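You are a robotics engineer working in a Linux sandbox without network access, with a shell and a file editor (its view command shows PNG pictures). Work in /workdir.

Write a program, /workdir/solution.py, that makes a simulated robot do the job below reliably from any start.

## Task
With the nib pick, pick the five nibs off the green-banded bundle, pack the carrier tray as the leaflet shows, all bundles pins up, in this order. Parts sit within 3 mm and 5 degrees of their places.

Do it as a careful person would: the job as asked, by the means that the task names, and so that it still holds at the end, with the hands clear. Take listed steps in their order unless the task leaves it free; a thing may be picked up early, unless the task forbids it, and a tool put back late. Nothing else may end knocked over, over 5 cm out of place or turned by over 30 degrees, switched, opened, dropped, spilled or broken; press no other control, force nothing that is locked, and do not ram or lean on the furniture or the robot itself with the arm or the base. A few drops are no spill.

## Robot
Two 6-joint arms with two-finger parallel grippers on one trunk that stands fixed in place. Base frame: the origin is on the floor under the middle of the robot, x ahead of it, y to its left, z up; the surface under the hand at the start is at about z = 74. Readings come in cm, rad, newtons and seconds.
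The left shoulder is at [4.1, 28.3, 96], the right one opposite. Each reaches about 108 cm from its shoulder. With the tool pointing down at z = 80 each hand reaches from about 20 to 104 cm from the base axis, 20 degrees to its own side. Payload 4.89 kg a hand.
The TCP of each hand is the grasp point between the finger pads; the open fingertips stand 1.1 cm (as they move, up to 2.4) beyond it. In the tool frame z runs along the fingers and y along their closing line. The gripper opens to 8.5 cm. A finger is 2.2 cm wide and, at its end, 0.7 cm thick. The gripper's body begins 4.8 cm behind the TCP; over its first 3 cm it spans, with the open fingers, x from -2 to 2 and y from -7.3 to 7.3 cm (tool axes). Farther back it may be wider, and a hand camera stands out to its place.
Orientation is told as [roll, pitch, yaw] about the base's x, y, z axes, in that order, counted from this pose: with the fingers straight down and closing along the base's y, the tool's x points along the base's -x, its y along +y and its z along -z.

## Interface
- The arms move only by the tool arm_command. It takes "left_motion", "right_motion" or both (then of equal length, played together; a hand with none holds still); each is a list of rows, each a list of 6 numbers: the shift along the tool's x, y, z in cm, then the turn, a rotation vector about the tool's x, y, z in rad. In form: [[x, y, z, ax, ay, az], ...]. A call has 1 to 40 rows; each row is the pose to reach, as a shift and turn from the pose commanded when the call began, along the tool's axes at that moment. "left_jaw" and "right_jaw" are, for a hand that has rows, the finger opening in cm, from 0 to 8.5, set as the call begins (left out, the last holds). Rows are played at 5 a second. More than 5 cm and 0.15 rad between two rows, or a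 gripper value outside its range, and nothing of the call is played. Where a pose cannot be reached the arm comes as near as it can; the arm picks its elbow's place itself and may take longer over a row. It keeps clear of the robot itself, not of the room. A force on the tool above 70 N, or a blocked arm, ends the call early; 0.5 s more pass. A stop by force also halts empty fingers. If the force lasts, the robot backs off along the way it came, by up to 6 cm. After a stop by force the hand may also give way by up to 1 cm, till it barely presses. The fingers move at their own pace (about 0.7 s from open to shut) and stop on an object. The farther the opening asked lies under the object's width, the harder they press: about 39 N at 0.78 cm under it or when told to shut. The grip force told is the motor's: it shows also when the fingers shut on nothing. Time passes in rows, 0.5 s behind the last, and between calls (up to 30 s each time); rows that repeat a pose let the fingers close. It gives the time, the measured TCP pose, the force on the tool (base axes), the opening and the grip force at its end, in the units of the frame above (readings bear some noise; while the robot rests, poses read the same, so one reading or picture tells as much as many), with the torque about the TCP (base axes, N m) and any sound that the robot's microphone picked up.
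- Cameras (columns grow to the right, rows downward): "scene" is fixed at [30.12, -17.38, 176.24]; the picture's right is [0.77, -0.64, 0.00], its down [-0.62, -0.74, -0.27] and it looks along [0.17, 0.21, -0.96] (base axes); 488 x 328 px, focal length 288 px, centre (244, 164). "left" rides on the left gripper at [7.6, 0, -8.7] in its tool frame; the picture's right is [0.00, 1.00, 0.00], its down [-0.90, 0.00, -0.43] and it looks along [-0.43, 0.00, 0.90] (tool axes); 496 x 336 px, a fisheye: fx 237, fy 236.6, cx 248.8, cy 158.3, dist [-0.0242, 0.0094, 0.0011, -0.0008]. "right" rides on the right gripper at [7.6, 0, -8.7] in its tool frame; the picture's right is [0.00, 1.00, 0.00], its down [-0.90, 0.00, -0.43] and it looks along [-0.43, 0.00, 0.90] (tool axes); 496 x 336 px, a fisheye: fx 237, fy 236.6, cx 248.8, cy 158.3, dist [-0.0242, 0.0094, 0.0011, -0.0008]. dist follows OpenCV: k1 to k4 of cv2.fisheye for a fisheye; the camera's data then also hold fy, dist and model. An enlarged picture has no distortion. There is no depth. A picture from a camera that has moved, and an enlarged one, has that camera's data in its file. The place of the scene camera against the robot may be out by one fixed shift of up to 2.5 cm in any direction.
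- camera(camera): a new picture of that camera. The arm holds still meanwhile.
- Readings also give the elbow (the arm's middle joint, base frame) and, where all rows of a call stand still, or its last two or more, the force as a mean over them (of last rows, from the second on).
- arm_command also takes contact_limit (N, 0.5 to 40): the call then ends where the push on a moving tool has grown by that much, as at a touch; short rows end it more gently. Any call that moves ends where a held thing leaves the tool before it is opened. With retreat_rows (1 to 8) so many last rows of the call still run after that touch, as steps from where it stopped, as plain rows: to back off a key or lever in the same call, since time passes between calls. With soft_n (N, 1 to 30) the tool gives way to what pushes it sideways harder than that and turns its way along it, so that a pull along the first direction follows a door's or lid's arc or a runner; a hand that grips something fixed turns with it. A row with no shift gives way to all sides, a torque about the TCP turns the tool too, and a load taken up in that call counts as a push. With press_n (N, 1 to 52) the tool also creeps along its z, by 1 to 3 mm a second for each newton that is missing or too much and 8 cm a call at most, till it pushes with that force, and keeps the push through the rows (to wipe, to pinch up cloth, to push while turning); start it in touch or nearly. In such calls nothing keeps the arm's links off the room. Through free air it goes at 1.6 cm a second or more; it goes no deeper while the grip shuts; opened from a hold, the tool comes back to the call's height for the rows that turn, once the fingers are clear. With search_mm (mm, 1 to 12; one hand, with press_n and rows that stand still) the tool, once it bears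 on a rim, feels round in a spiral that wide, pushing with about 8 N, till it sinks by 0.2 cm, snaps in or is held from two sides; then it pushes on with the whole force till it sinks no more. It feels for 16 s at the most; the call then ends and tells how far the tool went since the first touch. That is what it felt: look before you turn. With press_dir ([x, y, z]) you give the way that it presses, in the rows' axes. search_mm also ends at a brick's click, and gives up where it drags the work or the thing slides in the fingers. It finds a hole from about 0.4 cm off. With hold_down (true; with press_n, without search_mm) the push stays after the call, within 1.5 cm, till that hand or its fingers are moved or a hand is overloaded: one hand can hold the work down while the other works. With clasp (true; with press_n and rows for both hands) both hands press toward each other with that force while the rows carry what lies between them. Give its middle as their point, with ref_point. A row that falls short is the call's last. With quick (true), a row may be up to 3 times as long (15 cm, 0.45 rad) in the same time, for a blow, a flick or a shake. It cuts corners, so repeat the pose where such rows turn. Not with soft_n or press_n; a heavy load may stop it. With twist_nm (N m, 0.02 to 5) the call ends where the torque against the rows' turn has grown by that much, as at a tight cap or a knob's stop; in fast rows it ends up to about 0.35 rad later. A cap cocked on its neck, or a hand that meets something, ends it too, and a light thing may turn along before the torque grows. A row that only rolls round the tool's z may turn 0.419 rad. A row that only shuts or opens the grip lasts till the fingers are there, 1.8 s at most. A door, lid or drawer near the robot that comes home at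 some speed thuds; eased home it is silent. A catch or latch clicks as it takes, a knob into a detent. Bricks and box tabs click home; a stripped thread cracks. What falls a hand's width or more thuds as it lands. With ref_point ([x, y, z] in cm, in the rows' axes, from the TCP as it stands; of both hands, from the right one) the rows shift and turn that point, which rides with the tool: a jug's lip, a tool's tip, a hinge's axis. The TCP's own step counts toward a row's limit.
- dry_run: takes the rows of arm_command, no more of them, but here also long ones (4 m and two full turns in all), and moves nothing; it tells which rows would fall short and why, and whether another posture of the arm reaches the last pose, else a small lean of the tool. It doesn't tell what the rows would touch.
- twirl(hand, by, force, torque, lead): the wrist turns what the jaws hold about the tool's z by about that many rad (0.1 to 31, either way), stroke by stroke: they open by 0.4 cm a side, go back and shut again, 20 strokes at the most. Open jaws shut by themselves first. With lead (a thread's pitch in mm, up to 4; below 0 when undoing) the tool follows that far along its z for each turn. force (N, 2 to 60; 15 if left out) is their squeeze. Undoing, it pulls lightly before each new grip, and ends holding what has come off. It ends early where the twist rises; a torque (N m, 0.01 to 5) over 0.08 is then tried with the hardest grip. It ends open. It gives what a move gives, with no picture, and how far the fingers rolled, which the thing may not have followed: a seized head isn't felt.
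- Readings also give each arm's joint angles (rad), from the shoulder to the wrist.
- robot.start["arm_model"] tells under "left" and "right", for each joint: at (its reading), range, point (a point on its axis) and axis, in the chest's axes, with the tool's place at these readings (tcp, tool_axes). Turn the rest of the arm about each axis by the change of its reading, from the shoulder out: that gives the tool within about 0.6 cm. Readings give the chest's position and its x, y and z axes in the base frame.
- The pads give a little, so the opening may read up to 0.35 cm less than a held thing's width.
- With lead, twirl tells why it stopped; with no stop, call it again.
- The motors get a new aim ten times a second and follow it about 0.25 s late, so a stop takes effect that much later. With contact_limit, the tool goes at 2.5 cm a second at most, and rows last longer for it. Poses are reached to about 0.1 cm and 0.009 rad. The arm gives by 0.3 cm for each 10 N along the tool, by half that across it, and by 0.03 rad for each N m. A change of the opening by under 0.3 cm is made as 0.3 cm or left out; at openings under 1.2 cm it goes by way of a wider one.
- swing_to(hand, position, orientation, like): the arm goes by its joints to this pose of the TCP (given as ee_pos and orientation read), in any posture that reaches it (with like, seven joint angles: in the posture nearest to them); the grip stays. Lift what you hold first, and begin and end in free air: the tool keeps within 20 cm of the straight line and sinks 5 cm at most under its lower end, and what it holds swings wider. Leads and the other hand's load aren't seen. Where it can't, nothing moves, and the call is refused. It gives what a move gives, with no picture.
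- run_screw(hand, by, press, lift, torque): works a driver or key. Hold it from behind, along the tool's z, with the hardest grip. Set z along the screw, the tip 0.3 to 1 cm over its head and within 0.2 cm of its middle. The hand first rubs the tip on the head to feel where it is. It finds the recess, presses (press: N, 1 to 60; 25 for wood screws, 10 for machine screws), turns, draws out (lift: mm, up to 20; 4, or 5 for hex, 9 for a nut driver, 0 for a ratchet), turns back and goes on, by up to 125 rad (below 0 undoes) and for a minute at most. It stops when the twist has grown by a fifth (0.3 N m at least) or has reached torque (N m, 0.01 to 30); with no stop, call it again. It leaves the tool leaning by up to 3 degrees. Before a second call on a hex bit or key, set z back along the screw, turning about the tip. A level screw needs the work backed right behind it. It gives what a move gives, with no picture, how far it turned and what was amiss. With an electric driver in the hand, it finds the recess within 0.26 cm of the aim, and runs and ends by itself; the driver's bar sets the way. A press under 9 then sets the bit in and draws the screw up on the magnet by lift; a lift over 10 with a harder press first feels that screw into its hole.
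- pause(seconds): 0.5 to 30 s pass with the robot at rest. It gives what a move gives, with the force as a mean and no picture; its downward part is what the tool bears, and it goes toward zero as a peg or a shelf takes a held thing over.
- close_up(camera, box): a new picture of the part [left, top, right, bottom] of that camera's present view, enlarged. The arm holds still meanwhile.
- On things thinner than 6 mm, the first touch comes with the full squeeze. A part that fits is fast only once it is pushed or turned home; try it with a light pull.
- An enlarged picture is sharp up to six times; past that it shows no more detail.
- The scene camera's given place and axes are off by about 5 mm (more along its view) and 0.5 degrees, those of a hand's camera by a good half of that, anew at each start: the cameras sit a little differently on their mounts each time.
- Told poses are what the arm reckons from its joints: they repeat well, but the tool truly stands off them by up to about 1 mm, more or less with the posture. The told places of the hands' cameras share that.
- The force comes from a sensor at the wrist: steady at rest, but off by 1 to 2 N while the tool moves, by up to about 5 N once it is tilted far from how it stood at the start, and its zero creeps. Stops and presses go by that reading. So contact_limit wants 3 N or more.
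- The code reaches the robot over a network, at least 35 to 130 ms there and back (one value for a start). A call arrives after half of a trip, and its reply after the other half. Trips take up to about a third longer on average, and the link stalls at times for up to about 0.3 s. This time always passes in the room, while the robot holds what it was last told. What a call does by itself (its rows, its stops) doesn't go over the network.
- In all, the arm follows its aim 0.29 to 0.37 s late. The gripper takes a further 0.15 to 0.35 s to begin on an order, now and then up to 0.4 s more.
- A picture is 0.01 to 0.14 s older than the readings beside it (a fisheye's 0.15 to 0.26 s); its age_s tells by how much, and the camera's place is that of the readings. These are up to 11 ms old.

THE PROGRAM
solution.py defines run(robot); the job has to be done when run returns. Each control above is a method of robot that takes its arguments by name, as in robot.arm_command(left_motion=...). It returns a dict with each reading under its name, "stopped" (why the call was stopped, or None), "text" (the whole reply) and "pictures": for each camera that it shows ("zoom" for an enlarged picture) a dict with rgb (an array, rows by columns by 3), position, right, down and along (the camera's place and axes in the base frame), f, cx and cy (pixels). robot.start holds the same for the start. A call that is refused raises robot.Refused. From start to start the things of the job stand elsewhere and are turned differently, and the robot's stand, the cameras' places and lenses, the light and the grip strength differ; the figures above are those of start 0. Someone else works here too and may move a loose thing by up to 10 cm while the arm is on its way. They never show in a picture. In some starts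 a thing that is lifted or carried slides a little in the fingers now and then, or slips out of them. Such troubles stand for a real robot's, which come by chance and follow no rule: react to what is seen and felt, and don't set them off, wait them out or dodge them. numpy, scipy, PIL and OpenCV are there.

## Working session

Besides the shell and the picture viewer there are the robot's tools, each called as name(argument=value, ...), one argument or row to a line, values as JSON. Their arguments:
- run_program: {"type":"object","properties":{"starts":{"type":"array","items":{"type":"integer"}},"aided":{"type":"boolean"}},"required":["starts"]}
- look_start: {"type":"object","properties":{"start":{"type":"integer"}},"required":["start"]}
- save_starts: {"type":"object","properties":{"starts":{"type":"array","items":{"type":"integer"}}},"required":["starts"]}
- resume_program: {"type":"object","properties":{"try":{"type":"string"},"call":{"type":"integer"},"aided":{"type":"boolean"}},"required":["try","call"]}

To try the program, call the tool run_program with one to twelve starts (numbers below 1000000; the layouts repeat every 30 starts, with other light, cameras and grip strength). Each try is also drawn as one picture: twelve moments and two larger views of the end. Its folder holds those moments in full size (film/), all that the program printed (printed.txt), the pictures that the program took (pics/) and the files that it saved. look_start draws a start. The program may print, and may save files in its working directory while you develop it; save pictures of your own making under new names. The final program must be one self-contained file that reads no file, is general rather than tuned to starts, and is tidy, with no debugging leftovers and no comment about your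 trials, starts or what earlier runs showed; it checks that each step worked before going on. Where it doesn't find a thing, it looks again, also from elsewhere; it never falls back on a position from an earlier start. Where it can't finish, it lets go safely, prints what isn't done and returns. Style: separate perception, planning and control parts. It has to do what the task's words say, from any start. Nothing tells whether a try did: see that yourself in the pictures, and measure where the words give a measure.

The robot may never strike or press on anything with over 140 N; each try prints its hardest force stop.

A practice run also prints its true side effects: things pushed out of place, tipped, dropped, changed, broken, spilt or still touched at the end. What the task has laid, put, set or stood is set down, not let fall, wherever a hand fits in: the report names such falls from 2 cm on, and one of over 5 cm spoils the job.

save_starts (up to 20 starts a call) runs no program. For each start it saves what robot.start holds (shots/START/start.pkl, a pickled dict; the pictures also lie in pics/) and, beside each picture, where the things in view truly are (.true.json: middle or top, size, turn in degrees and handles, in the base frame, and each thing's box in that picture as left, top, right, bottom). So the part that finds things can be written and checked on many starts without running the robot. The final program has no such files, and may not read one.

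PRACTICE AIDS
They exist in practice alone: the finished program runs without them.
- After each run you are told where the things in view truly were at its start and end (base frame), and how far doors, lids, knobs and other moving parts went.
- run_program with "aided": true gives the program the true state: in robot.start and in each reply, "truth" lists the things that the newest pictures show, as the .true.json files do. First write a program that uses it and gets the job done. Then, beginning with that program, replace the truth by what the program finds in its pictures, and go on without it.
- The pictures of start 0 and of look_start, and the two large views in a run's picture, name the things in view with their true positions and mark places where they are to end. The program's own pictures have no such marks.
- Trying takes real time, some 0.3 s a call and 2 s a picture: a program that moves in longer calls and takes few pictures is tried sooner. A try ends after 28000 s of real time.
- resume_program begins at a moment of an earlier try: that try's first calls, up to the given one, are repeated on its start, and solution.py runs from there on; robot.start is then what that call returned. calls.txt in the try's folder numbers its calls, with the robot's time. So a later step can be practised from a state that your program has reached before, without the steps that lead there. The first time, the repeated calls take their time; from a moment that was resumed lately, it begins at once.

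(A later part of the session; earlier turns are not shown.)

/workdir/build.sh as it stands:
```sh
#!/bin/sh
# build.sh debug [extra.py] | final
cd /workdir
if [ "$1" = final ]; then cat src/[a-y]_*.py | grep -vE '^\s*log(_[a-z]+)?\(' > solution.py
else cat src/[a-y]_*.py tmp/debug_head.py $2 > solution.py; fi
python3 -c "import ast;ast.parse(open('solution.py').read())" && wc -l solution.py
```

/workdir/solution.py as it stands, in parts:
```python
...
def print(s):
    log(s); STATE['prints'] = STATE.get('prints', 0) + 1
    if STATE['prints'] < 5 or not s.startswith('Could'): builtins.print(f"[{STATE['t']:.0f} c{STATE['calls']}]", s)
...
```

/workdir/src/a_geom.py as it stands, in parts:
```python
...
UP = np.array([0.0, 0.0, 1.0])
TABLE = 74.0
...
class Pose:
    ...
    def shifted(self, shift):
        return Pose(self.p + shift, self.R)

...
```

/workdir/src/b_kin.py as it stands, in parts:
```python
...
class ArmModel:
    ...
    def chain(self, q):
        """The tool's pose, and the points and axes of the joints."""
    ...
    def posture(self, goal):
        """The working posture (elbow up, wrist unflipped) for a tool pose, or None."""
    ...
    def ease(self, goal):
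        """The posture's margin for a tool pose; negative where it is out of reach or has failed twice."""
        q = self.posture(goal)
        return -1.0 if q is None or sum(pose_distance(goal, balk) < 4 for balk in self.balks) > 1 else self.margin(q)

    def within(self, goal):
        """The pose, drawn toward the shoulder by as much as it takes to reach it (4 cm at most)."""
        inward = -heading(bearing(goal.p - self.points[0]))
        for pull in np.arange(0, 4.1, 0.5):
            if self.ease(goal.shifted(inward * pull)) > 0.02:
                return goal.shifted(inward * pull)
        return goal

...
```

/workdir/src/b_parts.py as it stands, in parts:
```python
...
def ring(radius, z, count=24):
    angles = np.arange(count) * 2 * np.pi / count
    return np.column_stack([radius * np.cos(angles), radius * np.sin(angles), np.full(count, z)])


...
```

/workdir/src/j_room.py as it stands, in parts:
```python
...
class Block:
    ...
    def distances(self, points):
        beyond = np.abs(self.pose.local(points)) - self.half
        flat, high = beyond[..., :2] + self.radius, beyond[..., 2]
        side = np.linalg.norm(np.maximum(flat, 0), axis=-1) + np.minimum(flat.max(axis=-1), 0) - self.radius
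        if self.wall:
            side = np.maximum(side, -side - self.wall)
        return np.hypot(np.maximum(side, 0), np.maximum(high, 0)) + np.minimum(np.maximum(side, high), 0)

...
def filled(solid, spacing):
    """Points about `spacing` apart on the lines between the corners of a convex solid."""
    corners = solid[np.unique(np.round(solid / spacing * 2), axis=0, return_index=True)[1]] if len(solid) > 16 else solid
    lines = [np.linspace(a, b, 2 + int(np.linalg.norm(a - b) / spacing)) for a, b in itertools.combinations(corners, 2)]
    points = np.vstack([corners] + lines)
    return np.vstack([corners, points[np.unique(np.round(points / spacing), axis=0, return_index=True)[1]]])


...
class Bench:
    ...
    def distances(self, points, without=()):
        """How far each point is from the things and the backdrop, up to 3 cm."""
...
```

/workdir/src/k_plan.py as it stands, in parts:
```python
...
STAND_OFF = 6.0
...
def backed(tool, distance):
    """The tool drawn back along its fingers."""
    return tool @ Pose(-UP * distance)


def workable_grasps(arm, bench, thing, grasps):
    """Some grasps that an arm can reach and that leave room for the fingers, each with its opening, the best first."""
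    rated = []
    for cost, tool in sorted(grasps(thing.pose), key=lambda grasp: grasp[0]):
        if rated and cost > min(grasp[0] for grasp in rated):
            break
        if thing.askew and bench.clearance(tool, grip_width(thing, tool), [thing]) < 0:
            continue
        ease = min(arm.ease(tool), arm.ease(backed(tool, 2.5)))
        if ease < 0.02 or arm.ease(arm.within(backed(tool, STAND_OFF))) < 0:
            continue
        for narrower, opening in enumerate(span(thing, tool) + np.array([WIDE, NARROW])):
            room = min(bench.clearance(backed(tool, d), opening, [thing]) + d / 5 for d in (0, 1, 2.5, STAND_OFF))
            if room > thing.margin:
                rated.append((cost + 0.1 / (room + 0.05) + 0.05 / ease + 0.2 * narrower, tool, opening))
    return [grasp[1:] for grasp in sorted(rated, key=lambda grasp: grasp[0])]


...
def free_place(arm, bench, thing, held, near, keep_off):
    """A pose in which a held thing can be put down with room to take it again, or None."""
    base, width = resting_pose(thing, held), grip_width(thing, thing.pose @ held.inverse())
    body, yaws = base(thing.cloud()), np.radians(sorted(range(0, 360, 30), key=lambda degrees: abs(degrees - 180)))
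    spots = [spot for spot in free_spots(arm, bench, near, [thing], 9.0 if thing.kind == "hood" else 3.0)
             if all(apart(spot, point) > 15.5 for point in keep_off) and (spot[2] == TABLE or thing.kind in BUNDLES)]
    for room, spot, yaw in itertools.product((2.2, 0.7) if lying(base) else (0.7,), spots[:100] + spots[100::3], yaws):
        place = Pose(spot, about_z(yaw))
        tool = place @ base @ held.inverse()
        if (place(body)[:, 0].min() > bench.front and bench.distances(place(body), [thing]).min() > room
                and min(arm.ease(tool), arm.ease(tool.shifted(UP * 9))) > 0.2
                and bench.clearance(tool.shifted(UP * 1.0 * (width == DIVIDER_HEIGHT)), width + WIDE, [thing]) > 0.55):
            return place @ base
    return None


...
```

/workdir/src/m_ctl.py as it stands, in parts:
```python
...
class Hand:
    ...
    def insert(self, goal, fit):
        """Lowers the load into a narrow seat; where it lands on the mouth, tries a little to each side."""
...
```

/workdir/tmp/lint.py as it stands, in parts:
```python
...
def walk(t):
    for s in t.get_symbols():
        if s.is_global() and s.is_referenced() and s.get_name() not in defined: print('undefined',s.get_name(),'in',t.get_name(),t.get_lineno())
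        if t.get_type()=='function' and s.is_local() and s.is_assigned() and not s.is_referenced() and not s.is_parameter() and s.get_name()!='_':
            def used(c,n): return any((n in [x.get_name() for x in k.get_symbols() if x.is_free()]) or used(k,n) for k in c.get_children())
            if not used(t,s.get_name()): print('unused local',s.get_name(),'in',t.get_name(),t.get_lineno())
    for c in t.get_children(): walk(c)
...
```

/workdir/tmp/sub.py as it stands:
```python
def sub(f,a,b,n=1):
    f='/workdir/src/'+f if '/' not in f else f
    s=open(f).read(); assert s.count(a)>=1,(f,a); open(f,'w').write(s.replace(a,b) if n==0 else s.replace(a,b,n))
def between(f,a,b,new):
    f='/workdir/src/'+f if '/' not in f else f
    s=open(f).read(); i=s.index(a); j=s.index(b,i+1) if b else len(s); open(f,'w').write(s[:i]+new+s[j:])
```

```bash
cd /workdir && cp -r src src_bak_028 && python3 - <<'EOF'
import sys; sys.path.insert(0,'tmp')
from sub import *
sub('src/k_plan.py','''def workable_grasps(arm, bench, thing, grasps):''','''def wrist_is_clear(arm, bench, tool):
    """Whether the wrist, which hangs low behind a tool that leans outward, stays over the things."""
    joints = arm.chain(arm.posture(tool))[1][3:5]
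    underside = filled(np.vstack([joint + ring(5.0, -6.8, 8) for joint in joints]), 2.0)
    return underside[:, 2].min() > TABLE + 1 and bench.distances(underside).min() > 0


def workable_grasps(arm, bench, thing, grasps):''')
sub('src/k_plan.py','''        if ease < 0.02 or arm.ease(arm.within(backed(tool, STAND_OFF))) < 0:
''','''        if ease < 0.02 or arm.ease(arm.within(backed(tool, STAND_OFF))) < 0 or not wrist_is_clear(arm, bench, tool):
''')
sub('src/k_plan.py','''                and min(arm.ease(tool), arm.ease(tool.shifted(UP * 9))) > 0.2
''','''                and min(arm.ease(tool), arm.ease(tool.shifted(UP * 9))) > 0.2 and wrist_is_clear(arm, bench, tool)
''')
EOF
python3 tmp/t3.py; cat src/n_scout.py src/i_refit.py
```

```text
89.5
0 [8, 2] 5.0  [0, 0, 0, 0] [5, 6, 11, 10, 8, 6, 8, 6] 0 1.1
1 [10, 2] 0.5  [0, 0, 0, 0] [5, 4, 12, 10, 6, 8, 8, 6] 0 1.0
2 [4, 2] -7.2 ([-9.0, 1.5], -15, [4, 8]) [0, 0, 0, 12] [5, 4, 12, 10, 4, 10, 8, 4] 11 1.6
3 [4, 2] -1.5 ([-2.0, 1.5], 0, [8, 14]) [0, 0, 0, 0] [5, 4, 14, 8, 6, 8, 6, 6] 0 1.0
4 [6, 2] 6.4  [0, 0, 0, 0] [4, 6, 10, 10, 6, 6, 6, 6] 0 0.9
5 [12, 2] -10.2 ([-8.0, -6.0], -15, [10, 8]) [0, 0, 0, 0] [5, 4, 8, 10, 4, 6, 8, 4] 0 1.1
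6 [2, 2] -1.2 ([-3.0, 0.0], 0, [12, 8]) [0, 14, 0, 5] [4, 4, 10, 10, 4, 6, 8, 4] 11 1.5
7 [6, 2] 0.2  [0, 0, 0, 0] [5, 4, 14, 10, 6, 8, 6, 4] 0 0.9
8 [11, 2] -9.1 ([-9.0, 4.5], 0, [8, 6]) [0, 0, 0, 0] [5, 4, 14, 10, 6, 6, 6, 4] 0 1.1
9 [10, 2] 0.2  [0, 0, 0, 0] [5, 2, 11, 10, 6, 8, 8, 2] 0 0.9
10 [5, 2] -9.9 ([-9.0, -6.0], 0, [8, 4]) [0, 0, 0, 0] [5, 4, 14, 10, 4, 6, 8, 4] 11 1.1
11 [2, 2] 5.3  [0, 0, 0, 0] [5, 6, 10, 10, 8, 6, 8, 6] 0 0.9
12 [2, 2] -0.5 ([-1.0, -1.5], 0, [16, 12]) [0, 0, 5, 0] [4, 4, 14, 8, 6, 8, 6, 4] 0 1.1
13 [12, 2] -6.9 ([-9.0, 0.0], 0, [8, 8]) [0, 0, 0, 2] [5, 4, 14, 10, 4, 6, 6, 4] 11 1.3
14 [12, 2] -7.0 ([-7.0, -4.5], 0, [14, 8]) [0, 0, 0, 0] [5, 6, 14, 10, 4, 6, 8, 4] 0 1.1
15 [4, 2] -2.8 ([0.0, 1.5], 0, [12, 16]) [None, 0, 0, 0] [4, 4, 11, 10, 6, 6, 6, 6] 0 1.0
16 [2, 2] -4.2 ([-5.0, -1.5], 0, [10, 8]) [0, 0, 0, 0] [5, 4, 14, 10, 6, 6, 8, 4] 0 1.0
17 [6, 2] -8.9 ([-10.0, 4.5], 15, [4, 8]) [0, 0, 0, 12] [5, 4, 8, 10, 4, 8, 8, 4] 11 1.5
18 [4, 2] -2.3 ([-3.0, 1.5], 0, [8, 10]) [0, 0, 0, 0] [5, 4, 10, 8, 6, 8, 8, 4] 0 1.0
19 [10, 2] -15.5 ([-18.0, 0.0], 0, [12, 12]) [0, 14, 0, 2] [5, 2, 14, 10, 2, 6, 8, 4] 11 2.1
20 [10, 2] -6.1 ([-6.0, 4.5], 0, [10, 16]) [0, 0, 0, 0] [5, 6, 10, 10, 8, 8, 6, 8] 0 1.1
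21 [10, 2] 1.7  [0, 0, 0, 0] [4, 6, 12, 10, 6, 8, 8, 6] 0 1.0
22 [6, 2] 3.0  [0, 0, 0, 0] [5, 4, 8, 10, 4, 6, 8, 4] 0 1.0
23 [2, 2] 7.9  [0, 0, 0, 0] [5, 6, 12, 8, 8, 6, 8, 6] 0 0.9
24 [12, 2] 3.2  [0, 0, 0, 0] [5, 6, 14, 10, 6, 8, 8, 6] 0 1.0
25 [10, 2] 2.6  [0, 0, 0, 0] [5, 6, 12, 8, 6, 8, 6, 6] 0 1.0
26 [4, 2] -10.5 ([-11.0, -4.5], 15, [6, 20]) [0, 0, 0, 2] [5, 2, 14, 10, 2, 8, 8, 2] 11 1.8
27 [7, 2] -0.8 ([-2.0, 0.0], 0, [12, 16]) [0, 0, 0, 0] [4, 2, 14, 6, 2, 6, 8, 2] 0 1.2
28 [12, 2] -4.0 ([-4.0, -3.0], 0, [10, 8]) [0, 0, 0, 0] [5, 4, 14, 10, 6, 8, 6, 4] 0 1.1
29 [10, 2] 10.1  [0, 0, 0, 0] [5, 6, 10, 10, 6, 5, 8, 6] 0 0.9


# ----------------------------------------------------------- control: looking

class Scout:
    """Looks for things with the hands' cameras and keeps the bench up to date."""

    CENTRE, HALF = np.array([75.0, 0.0]), np.array([45.0, 65.0])
    COUNTS = {"tray": 1, "bundle": 8, "green bundle": 1, "pick": 1, "divider": 4, "hood": 1}
    SPOT_SIZES = {"bundle": (3.0, 2.1), "green bundle": (3.0, 2.1), "pick": (5.5, 1.4), "divider": (8.5, 7.0)}
    ROUND = [{"lean": 0.4, "pitch": -0.35}, {"pitch": 0.2}, {"lean": -0.4, "pitch": -0.35}]
    CALIBRATION = [{}, {"roll": 1.5}, {"roll": -1.5}, {"lean": 0.5}, {"lean": -0.5}]

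    def __init__(self, hands, bench):
        self.hands, self.bench = hands, bench
        self.panoramas, self.spots, self.overviews = [], [], 0

    def survey(self):
        self.overview()
        for hand in self.hands.values():
            self.find("tray")
            if not hand.correction.any():
                self.calibrate(hand)
        for kind in ("hood", "pick", "bundle", "green bundle", "divider"):
            self.find(kind)
        self.bench.add_fixtures()

    def overview(self):
        """Wide pictures from high up: they show the bins, the backdrop, and pale spots worth a closer look."""
        bench, shift = self.bench, (0, 5, -5)[self.overviews % 3]
        self.panoramas, self.overviews = [], self.overviews + 1
        for hand in self.hands.values():
            for x in (56, 78):
                hand.travel(Pose([x + shift, 22 * SIDE[hand.name] + shift, 114], tool_axes(0)), jaw=8.5)
                self.panoramas.append(hand.panorama())
        bins, self.rough_tray = bins_and_tray(self.panoramas, self.CENTRE, self.HALF)
        if not bench.all("bin"):
            if len(bins) < 2:
                raise Trouble("the two bins are not in sight")
            for pose in bins:
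                bench.add("bin", pose)
            bench.front = min(pose.p[0] for pose in bins) - BIN_HALF[0] - 1
        top, pale = pale_shares(self.panoramas, self.CENTRE, self.HALF, bench.front)
        bench.backdrop = backdrop_foot(top, (pale > 0) & (top.points[..., 0] > bench.front + 32))
        self.spots = pale_spots(top, (pale >= 0.5) & ~bench.in_container(top.points) & (bench.before_backdrop(top.points) > 0.5))

    def calibrate(self, hand):
        """Finds how the hand's camera sits, from views of the tray."""
        tray = self.bench.one("tray")
        yaw, views = bearing(tray.pose.p - hand.arm.points[0]), []
        stations = [(np.zeros(3), options) for options in self.CALIBRATION]
        for shift, options in stations + [(heading(yaw + np.pi / 2) * side * 9, {}) for side in (-1, 1)]:
            tool = vantage(hand.arm, self.bench, tray.pose.p + shift, 29, yaw, 0.0, **options)
            if tool:
                hand.travel(tool, jaw=8.5)
                views.append(hand.zoom(tray.pose.p, 28))
        correction, pose, errors = calibrate(views, tray.pose, hand.correction)
        log("calibrated", hand.name, correction, pose.p, errors)
        if np.sum(errors < 0.06) < max(4, len(views) - 1):
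            raise tray.missing("the views of the tray do not agree")
        hand.correction = correction
        self.bench.update(tray, pose)

    def hand_for(self, point):
        """The hand that reaches a point best; one that is already out is preferred, and one with a load is not sent away."""
        merit = lambda hand: hand.arm.slack(point) + 6 * (hand.pose.p[0] > 43) + 1000 * bool(hand.load)
        return max(self.hands.values(), key=merit)

    def look(self, point, width=30, hand=None, **slant):
        """A picture of a place from above, or None where no hand gets there."""
        hand = hand or self.hand_for(point)
        tool = vantage(hand.arm, self.bench, point, 0.93 * width, **slant)
        if tool is None:
            return None
        hand.travel(tool, jaw=8.5)
        view = hand.zoom(point, width)
        if hand.load and hand.load.kind != "hood":
            view.blocked |= view.silhouette(hand.load.solids(), 4)
        return view

    def likely_places(self, kind):
        bench = self.bench
        if kind == "tray":
            return [self.rough_tray.p] if self.rough_tray else []
        if kind == "hood":
            seen = [pose.p for view in self.panoramas for pose in knobs(view, self.CENTRE, self.HALF)
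                    if bench.before_backdrop(pose.p) > 3 and not bench.in_container(pose.p)]
            return sorted(seen, key=lambda point: -sum(apart(point, other) < 4 for other in seen) + abs(point[1]) / 100)[:4]
        unlike = lambda spot: np.abs(np.sort(spot[1])[::-1] - self.SPOT_SIZES[kind]).sum() + abs(spot[0].p[1]) / 30
        containers = [thing.pose.p for thing in bench.all("bin")] if kind == "bundle" else []
        return containers + [pose.p for pose, _ in sorted(self.spots, key=unlike)[:3]]

    def places(self, kind, last_seen):
        """Where to look, and with what sideways lean: likely places first, then the whole bench."""
        if last_seen:
            shifts = [np.zeros(3)] + [heading(k * np.pi / 2) * 8 for k in range(4)]
            yield from ((point + shift, 0.0) for shift in shifts for point in last_seen)
            if any(hand.load for hand in self.hands.values()):
                return
            self.overview()
        likely = self.likely_places(kind)
        if kind == "divider" and likely:
            yield from ((likely[0] + [dx, 0, 0], 0.0) for dx in (0, 8, -8))
        yield from ((point, lean) for lean in (0.0, 0.3, -0.3) for point in likely)
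        for y, x in itertools.product((0, 18, -18, 36, -36), (10, 26, 42)):
            yield np.array([self.bench.front + x, self.bench.middle_line() + y, TABLE]), 0.0

    def find(self, kind):
        """Looks till every thing of a kind is accounted for."""
        bench, count = self.bench, self.COUNTS[kind]
        complete = lambda: sum(not thing.lost for thing in bench.all(kind)) >= count
        if complete():
            return
        last_seen = [thing.middle for thing in bench.all(kind) if thing.lost]
        for point, lean in self.places(kind, last_seen):
            point = np.array([max(point[0], bench.front + 5), point[1], TABLE + 2])
            view = self.look(point, 24 if kind in ("pick", "green bundle") else 30, lean=lean)
            if view is None:
                continue
            for thing in bench.all("bin"):
                if apart(thing.pose.p, point) < 1:
                    thing.pose = refit("bin", view, thing.pose, bench.floor) or thing.pose
            seen = [Thing(kind, pose) for pose in detect(kind, view, point, 12, bench.floor)]
            if last_seen and kind in SEARCHES:
                seen = self.look_round(kind, point, view, list(filter(bench.is_new, seen)))
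            for thing in seen:
                bench.register(thing, count)
            log("looked for", kind, point, lean, [(thing.middle.round(1).tolist(), int(thing.askew)) for thing in bench.all(kind) if not thing.lost and (thing.askew or apart(thing.middle, point) < 18)])
            if complete():
                return
        raise Trouble(f"a {kind} cannot be found")

    def look_round(self, kind, point, view, level):
        """Sees from three more sides whether things that seem to lie level do so, and finds those that lie askew."""
        point = np.array([*level[0].middle[:2], point[2]]) if level else point
        width = 34 if kind == "hood" else 30 if kind == "divider" else 27
        views = [view] + list(filter(None, (self.look(point, width, **slant) for slant in self.ROUND)))
        if len(views) < 3:
            return level
        leaning = [Thing(kind, pose, askew=True) for pose in fallen(kind, views, point, 12)]
        again = [Thing(kind, pose) for thing in level for other in views[1:] for pose in detect(kind, other, thing.middle, 3, self.bench.floor)]
        log_round(kind, level, leaning)
        level = [thing for thing in level if any(thing.is_like(other, 0.8, 0.2) for other in leaning + again)]
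        perched = [Thing(kind, pose, askew=True) for pose in perched_dividers(views, point, 12)] if kind == "divider" else []
        log("level", len(level), "perched", [thing.pose.p for thing in perched])
        return [next((other for other in level if other.is_like(thing, 0.6, 0.2)), thing) for thing in leaning] + level + perched

    def find_lost(self):
        for kind in self.COUNTS:
            if any(thing.lost for thing in self.bench.all(kind)):
                self.find(kind)

    def screens(self, view, thing):
        """The pixels in which loads and packed things may hide a thing."""
        loads = [hand.load for hand in self.hands.values() if hand.load]
        others = [other for other in self.bench.things if other is not thing and other.kind != "hood"
                  and (other in loads or other.seat and other.kind in BUNDLES)]
        return view.silhouette([solid for other in others for solid in other.solids()], 3)

    def confirm(self, view, thing):
        """Updates a resting thing from a close view."""
        pose = view and refit(thing.kind, view, thing.pose, self.bench.floor, self.screens(view, thing), bool(thing.seat))
        if pose is None:
            raise thing.missing(f"the {thing.kind} is not where it was")
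        log_change(thing, pose)
        self.bench.update(thing, pose)
        thing.lost = False

    def check(self, hand, thing):
        """Takes a picture of a resting thing from where the hand is, and updates it."""
        self.confirm(hand.zoom(thing.middle + UP * 3 * (thing.kind == "tray"), 11 if thing.kind in BUNDLES else 26), thing)

    def check_load(self, hand):
        """Takes a picture of the thing in the fingers, and updates how it sits there."""
        thing = hand.load
        view = hand.zoom(thing.middle, 9 if thing.kind in BUNDLES else 14 if thing.kind == "pick" else 24)
        held = refit_held(thing.kind, view, hand.held)
        if held is None:
            raise Trouble(f"the {thing.kind} does not show where it should be in the {hand.name} hand")
        log_change(thing, view.tool @ held)
        hand.held, thing.pose = held, view.tool @ held


# ------------------------------------------ perception: finding and following

def detect(kind, view, centre, half, floor):
    """Poses of the things of a kind that a view shows within about `half` cm of a point."""
    if kind in BUNDLES:
        return bundles(view, centre, half, floor, kind == "green bundle")
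    if kind == "divider":
        return standing_dividers(view, centre, half) + flat_dividers(view, centre, half)
    if kind == "hood":
        return hoods(view, centre, half, floor)
    return (picks if kind == "pick" else trays)(view, centre, half)


def fit_divider(view, pose, freedoms):
    crest = crest_of(pose)
    fitted, share = fit_crest(view, crest, freedoms)
    return fitted @ crest.inverse() @ pose, share


def fit_standing(view, pose, floor):
    """Fits a divider on its edge; where it is about as high as it would stand, it is taken to stand."""
    fits = [fit_divider(view, pose @ Pose([0, aside, 0]), free(x=0.3, y=0.3, z=0.3, yaw=0.03)) for aside in (0, 0.25, -0.25, 0.5, -0.5)]
    pose, share = fits[0] if fits[0][1] > 0.6 else max(fits, key=lambda fit: fit[1])
    crest, height = crest_of(pose).p, floor(pose.p) + DIVIDER_HEIGHT
    if abs(crest[2] - height) > 0.6:
        return pose, share
    return fit_divider(view, pose.shifted(view.at_height(view.project(crest), height) - crest), free(x=0.3, y=0.3, yaw=0.03))


def refit(kind, view, pose, floor, hidden=False, seated=False):
    """The pose of a resting thing as a close view shows it; None if it is not about where it was."""
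    former = pose
    if kind in BUNDLES and upright(pose):
        return next((found for found in standing_bundles(view, pose.p, 1.5, floor) if apart(found.p, pose.p) < 1.5), None)
    if kind in BUNDLES:
        pose, share = fit_body(view, pose)
        share *= band_count(view, pose, kind == "green bundle") > 2
    elif kind == "divider" and lying(pose):
        pose, share = fit_face(view, pose, 0.45)
        share *= share > 0.6
    elif kind == "divider":
        pose, share = fit_divider(view, pose, free(y=0.3, yaw=0.03)) if seated else fit_standing(view, pose, floor)
    elif kind == "pick":
        fits = [fit_pick(view, pose @ Pose([along, 0, 0]), free(x=0.4, y=0.4, yaw=0.05)) for along in (0, -1, 1, -2, 2)]
        pose, share = max(fits, key=lambda fit: fit[1])
        share *= share > 0.65
    elif kind == "hood":
        pose, share = fit_hood(view, pose, free(x=0.3, y=0.3, yaw=0.03))
    elif kind == "bin":
        pose, share = fit_blue(view, pose, BIN_PARTS, free(x=1, y=1, yaw=0.1), 1.5)
    else:
        pose, share = fit_blue(view, pose, TRAY_PARTS, free(x=0.5, y=0.5, z=0.05, yaw=0.05), 0.8, hidden)
        pose = Pose([*pose.p[:2], TABLE], pose.R)
    log("refit", kind, round(share, 2))
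    return pose if share > 0.4 and abs(pose.p[2] - former.p[2]) < 0.7 else None


def own_axes(tool, pose, twists):
    """Twists about the TCP, told in the axes of a thing in the fingers."""
    held = tool.inverse() @ pose
    return np.hstack([(twists[:, :3] + np.cross(twists[:, 3:], held.p)) @ held.R, twists[:, 3:] @ held.R])


def refit_held(kind, view, held):
    """The pose in the tool frame of a thing in the fingers; None if the view does not show it there."""
    tool, pose, least = view.tool, view.tool @ held, 0.4
    sliding = free(x=0.2, y=0.05, z=0.3, pitch=0.04)
    if kind == "divider":
        pose, share = fit_hanging_divider(view, pose)
    elif kind in BUNDLES:
        (pose, share), least = fit_hanging(view, pose, own_axes(tool, pose, sliding)), 0.77
    elif kind == "hood":
        pose, share = fit_hood(view, pose, free(x=0.2, y=0.2, z=0.2, yaw=0.03))
    else:
        # One picture tells little about the pick's distance, so its swing under a push is preferred to a free slide.
        (pose, share), slid = (fit_pick(view, pose, np.vstack([ways, free(yaw=0.004)]))
                               for ways in (free(x=0.1, y=0.05, pitch=0.04), own_axes(tool, pose, sliding)))
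        if slid[1] > share + 0.05:
            pose, share = slid
        least = 0.72 if pose.R[:, 0] @ (tool @ held).R[:, 0] > 0.97 else 0.85
    log("refit_held", kind, round(share, 2))
    return tool.inverse() @ pose if share > least else None
```

```bash
cd /workdir && ./build.sh final && python3 tmp/lint.py; python3 -m pyflakes solution.py 2>&1 | head; grep -nE '\blog|pickle|open\(|truth|debug|DEBUG|TODO|start[0-9 ]*[0-9]|trial|run [0-9]' solution.py; grep -n '#' solution.py | grep -v -- '# ---' ; head -30 solution.py
```

```text
2795 solution.py
unused local depth in gripper_solids 242
unused local side in gripper_solids 242
unused local index in outline 404
unused local tangents in profiles 429
unused local lines in profiles 429
unused local widest in fit_blue 631
unused local pose in misses 648
unused local facing in skin 731
unused local scale in fit_hanging 797
unused local along in crest_sides 893
unused local foot in crest_ends 900
unused local eye in hanging_sides 918
unused local half in hanging_sides 918
unused local x in hanging_end 931
unused local z in hanging_end 931
unused local level in standing_dividers 960
unused local tint in picks 1031
unused local step in genexpr 1085
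unused local waist in bundle_search 1161
unused local edge in hood_search 1170
unused local view in __init__ 1227
unused local a in genexpr 1545
undefined self in top 1551
undefined thing in top 1551
unused local face in askew_divider_grasps 1673
unused local edge in askew_divider_grasps 1673
unused local facing in equivalent_seats 1796
unused local first in sweep 1940
unused local last in sweep 1940
unused local level in lower 2073
unused local again in look_round 2269
unused local loads in screens 2287
unused local tray in put_down 2413
unused local nib in inspect 2581
unused local taken in free_places 2727
python3.13: No module named pyflakes
835:    level = np.log(top.rgb.mean(axis=-1) + 10)
954:            level = np.log(view.sample(pixels, greyness(view.rgb)) + 10)
963:    level = np.log(greyness(top.rgb) + 10)
996:    level = np.log(greyness(top.rgb) + 10)
1034:    warm, level = warmth(top.rgb), np.log(greyness(top.rgb) + 10)
1127:def log_grey(rgb):
1128:    return np.log(greyness(rgb) + 10)
1164:    probes += [probe(log_grey, lattice([0], [side * 1.7], (0.5, 1.3, 2.1, 3.8, 4.6, 5.3)), [0, side * 0.7, 0], 0.3) for side in (-1, 1)]
1174:    probes += [probe(log_grey, edge @ about_z(angle).T, heading(angle) * 0.5, 0.04) for angle in np.arange(4) * np.pi / 2]
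1183:    probes += [probe(log_grey, [along * -4.3], along * -1.5, 0.7), probe(log_grey, [along * 5.0], along * -10.8, 1.0),
1193:        closed = cv2.morphologyEx(log_grey(rgb), cv2.MORPH_CLOSE, disc(0.9))
1195:        return 16 * blurred(np.minimum(closed - log_grey(rgb), 0.5) * (0.3 + even), 0.25 * scale)
1199:    probes = [probe(log_grey, beside, (np.sign(beside) * SLOT - beside) * [1, 0, 0], 0.2), probe(log_grey, ends, np.sign(ends) * [0.6, 0, 0], 0.2),
1200:              probe(log_grey, lattice(np.arange(-6.8, 6, 1.7), [0], [-1.0]), [1.7, 0, 0], -0.15),
1201:              probe(log_grey, lattice(along, [0], [-1.3]), UP * 2.6, -0.15)]
1202:    probes += [probe(log_grey, lattice(along, [0], [side * 1.6]), UP * side * 0.6, 0.2) for side in (-1, 1)]
143:        self.balks = []  # tool poses on the way to which the arm was stopped
264:DIVIDER_CORNERS = [(7.4, 0.0), (7.6, -0.4), (7.6, -3.4), (7.4, -3.8)]  # of one end, from the middle of the upper edge
660:# A bundle's frame has its origin on the cap end and z toward the pins.
819:# The cap's frame has z pointing out of the bundle and x through one nib.
872:# A divider's frame is in its middle, with x along it and z toward the mouths of its slots.
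1118:# A fallen thing may lean on others, so its pose is searched in all freedoms, in views from several sides.
1119:# The search starts at marks that show from all sides, and is scored by probes: pairs of points of which
1120:# the first should be brighter in some channel by about `full`, or, where that is negative, about as bright.
1121:# A thing that is round about its x or z axis has its probes given with the other of the two toward the camera.
1364:        # One picture tells little about the pick's distance, so its swing under a push is preferred to a free slide.
1420:        self.seat = None  # its pose in the tray, once it is packed
1421:        self.home = None  # where the hand that holds it took it from, if it can go back there
1422:        self.margin = MARGIN  # the room that the fingers need round it
1423:        self.askew = askew  # whether it leans on something or lies on top of it
1424:        self.balked = False  # whether it met something when it was last to be set down
1479:        self.avoided = []  # places at which something unseen was in the way
1579:# A grasp generator gives (cost, tool pose) for a thing's pose.
1582:WIDE, NARROW = 1.55, 0.78  # by how much the fingers open beyond a thing's width
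1778:# Two dividers with the slots up, then two across them with the slots down.
1782:# Heights over the seat: to hover at, of its mouth, and under which a thing is in; then the step
1783:# of a sideways search for the mouth, and the push in N that tells of a stop.
1906:# The green bundle is held with its cap toward the right hand, whose needle comes up at it from the side.
1978:        self.load, self.held, self.width = None, None, 0.0  # the thing in the fingers, its pose in the tool frame, its width
2011:                # Rows count from the robot's own aim, which shows only in where the arm settles.
import collections
import contextlib
import copy
import functools
import itertools

import numpy as np
import cv2
from scipy import ndimage
from scipy.optimize import least_squares
from scipy.spatial.transform import Rotation

HANDS = ("left", "right")
OTHER = {"left": "right", "right": "left"}
SIDE = {"left": 1.0, "right": -1.0}
UP = np.array([0.0, 0.0, 1.0])
TABLE = 74.0
HALF_TURN = np.diag([1.0, -1.0, -1.0])
TOOL_DOWN = np.diag([-1.0, 1.0, -1.0])
CAMERA_AT = np.array([7.6, 0.0, -8.7])
CAMERA_AXIS = np.array([-0.43, 0.0, 0.903])


class Trouble(Exception):
    """A step did not work."""


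# ---------------------------------------------------------------- geometry

def unit(v):
```

```bash
cd /workdir && cat > tmp/lint2.py <<'EOF'
import ast,re,collections,builtins
src=open('solution.py').read(); t=ast.parse(src)
words=collections.Counter(re.findall(r'[A-Za-z_]\w*',src))
loads=collections.Counter()
for n in ast.walk(t):
    if isinstance(n,ast.Name) and isinstance(n.ctx,ast.Load): loads[n.id]+=1
    if isinstance(n,ast.Attribute) and isinstance(n.ctx,ast.Load): loads[n.attr]+=1
for n in ast.walk(t):
    if isinstance(n,(ast.FunctionDef,ast.ClassDef)) and not loads[n.name] and not n.name.startswith('__'): print('unused def',n.name,n.lineno)
    if isinstance(n,ast.Attribute) and isinstance(n.ctx,ast.Store) and not loads[n.attr]: print('unused attr',n.attr,n.lineno)
for n in t.body:
    if isinstance(n,ast.Assign):
        for m in ast.walk(n):
            if isinstance(m,ast.Name) and isinstance(m.ctx,ast.Store) and not loads[m.id]: print('unused global',m.id,m.lineno)
    if isinstance(n,(ast.Import,ast.ImportFrom)):
        for a in n.names:
            if not loads[a.asname or a.name]: print('unused import',a.name)
for f in ast.walk(t):
    if isinstance(f,ast.FunctionDef):
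        L={n.id for n in ast.walk(f) if isinstance(n,ast.Name) and isinstance(n.ctx,ast.Load)}
        for n in ast.walk(f):
            if isinstance(n,ast.Name) and isinstance(n.ctx,ast.Store) and n.id not in L and n.id!='_': print('unused local',n.id,f.name,n.lineno)
        for a in f.args.args:
            if a.arg not in L and a.arg!='self': print('unused arg',a.arg,f.name,f.lineno)
names=[n.name for n in t.body if isinstance(n,(ast.FunctionDef,ast.ClassDef))]
print('dups',[k for k,c in collections.Counter(names).items() if c>1])
print('longest lines',sorted((len(l) for l in src.split('\n')),reverse=True)[:10])
EOF
python3 tmp/lint2.py; grep -n '^# ---' solution.py
```

```text
dups []
longest lines [147, 147, 146, 145, 144, 141, 141, 139, 139, 138]
28:# ---------------------------------------------------------------- geometry
130:# -------------------------------------------------------------- kinematics
216:# ------------------------------------------------------------------- shapes
277:# ------------------------------------------------------ perception: pictures
381:# ------------------------------------------------ perception: outline fitting
492:# ------------------------------------------------- perception: tray and bins
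658:# ------------------------------------------------------- perception: bundles
818:# ---------------------------------------------- perception: cap end and nibs
870:# ------------------------------------------------------ perception: dividers
1015:# ------------------------------------------------- perception: pick and hood
1117:# -------------------------------------------------- perception: fallen things
1291:# ------------------------------------------ perception: finding and following
1373:# ------------------------------------------------ planning: the bench's things
1578:# ---------------------------------------------------------- planning: grasps
1772:# ---------------------------------------------------------- planning: places
1966:# ----------------------------------------------------------- control: a hand
2141:# ----------------------------------------------------------- control: looking
2316:# --------------------------------------------------- control: taking and putting
2557:# ---------------------------------------------------------- control: the nibs
2613:# ----------------------------------------------------------- control: the job
```

```bash
cd /workdir && cp solution.py tmp/final_029.py
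```

```text
(no output)
```

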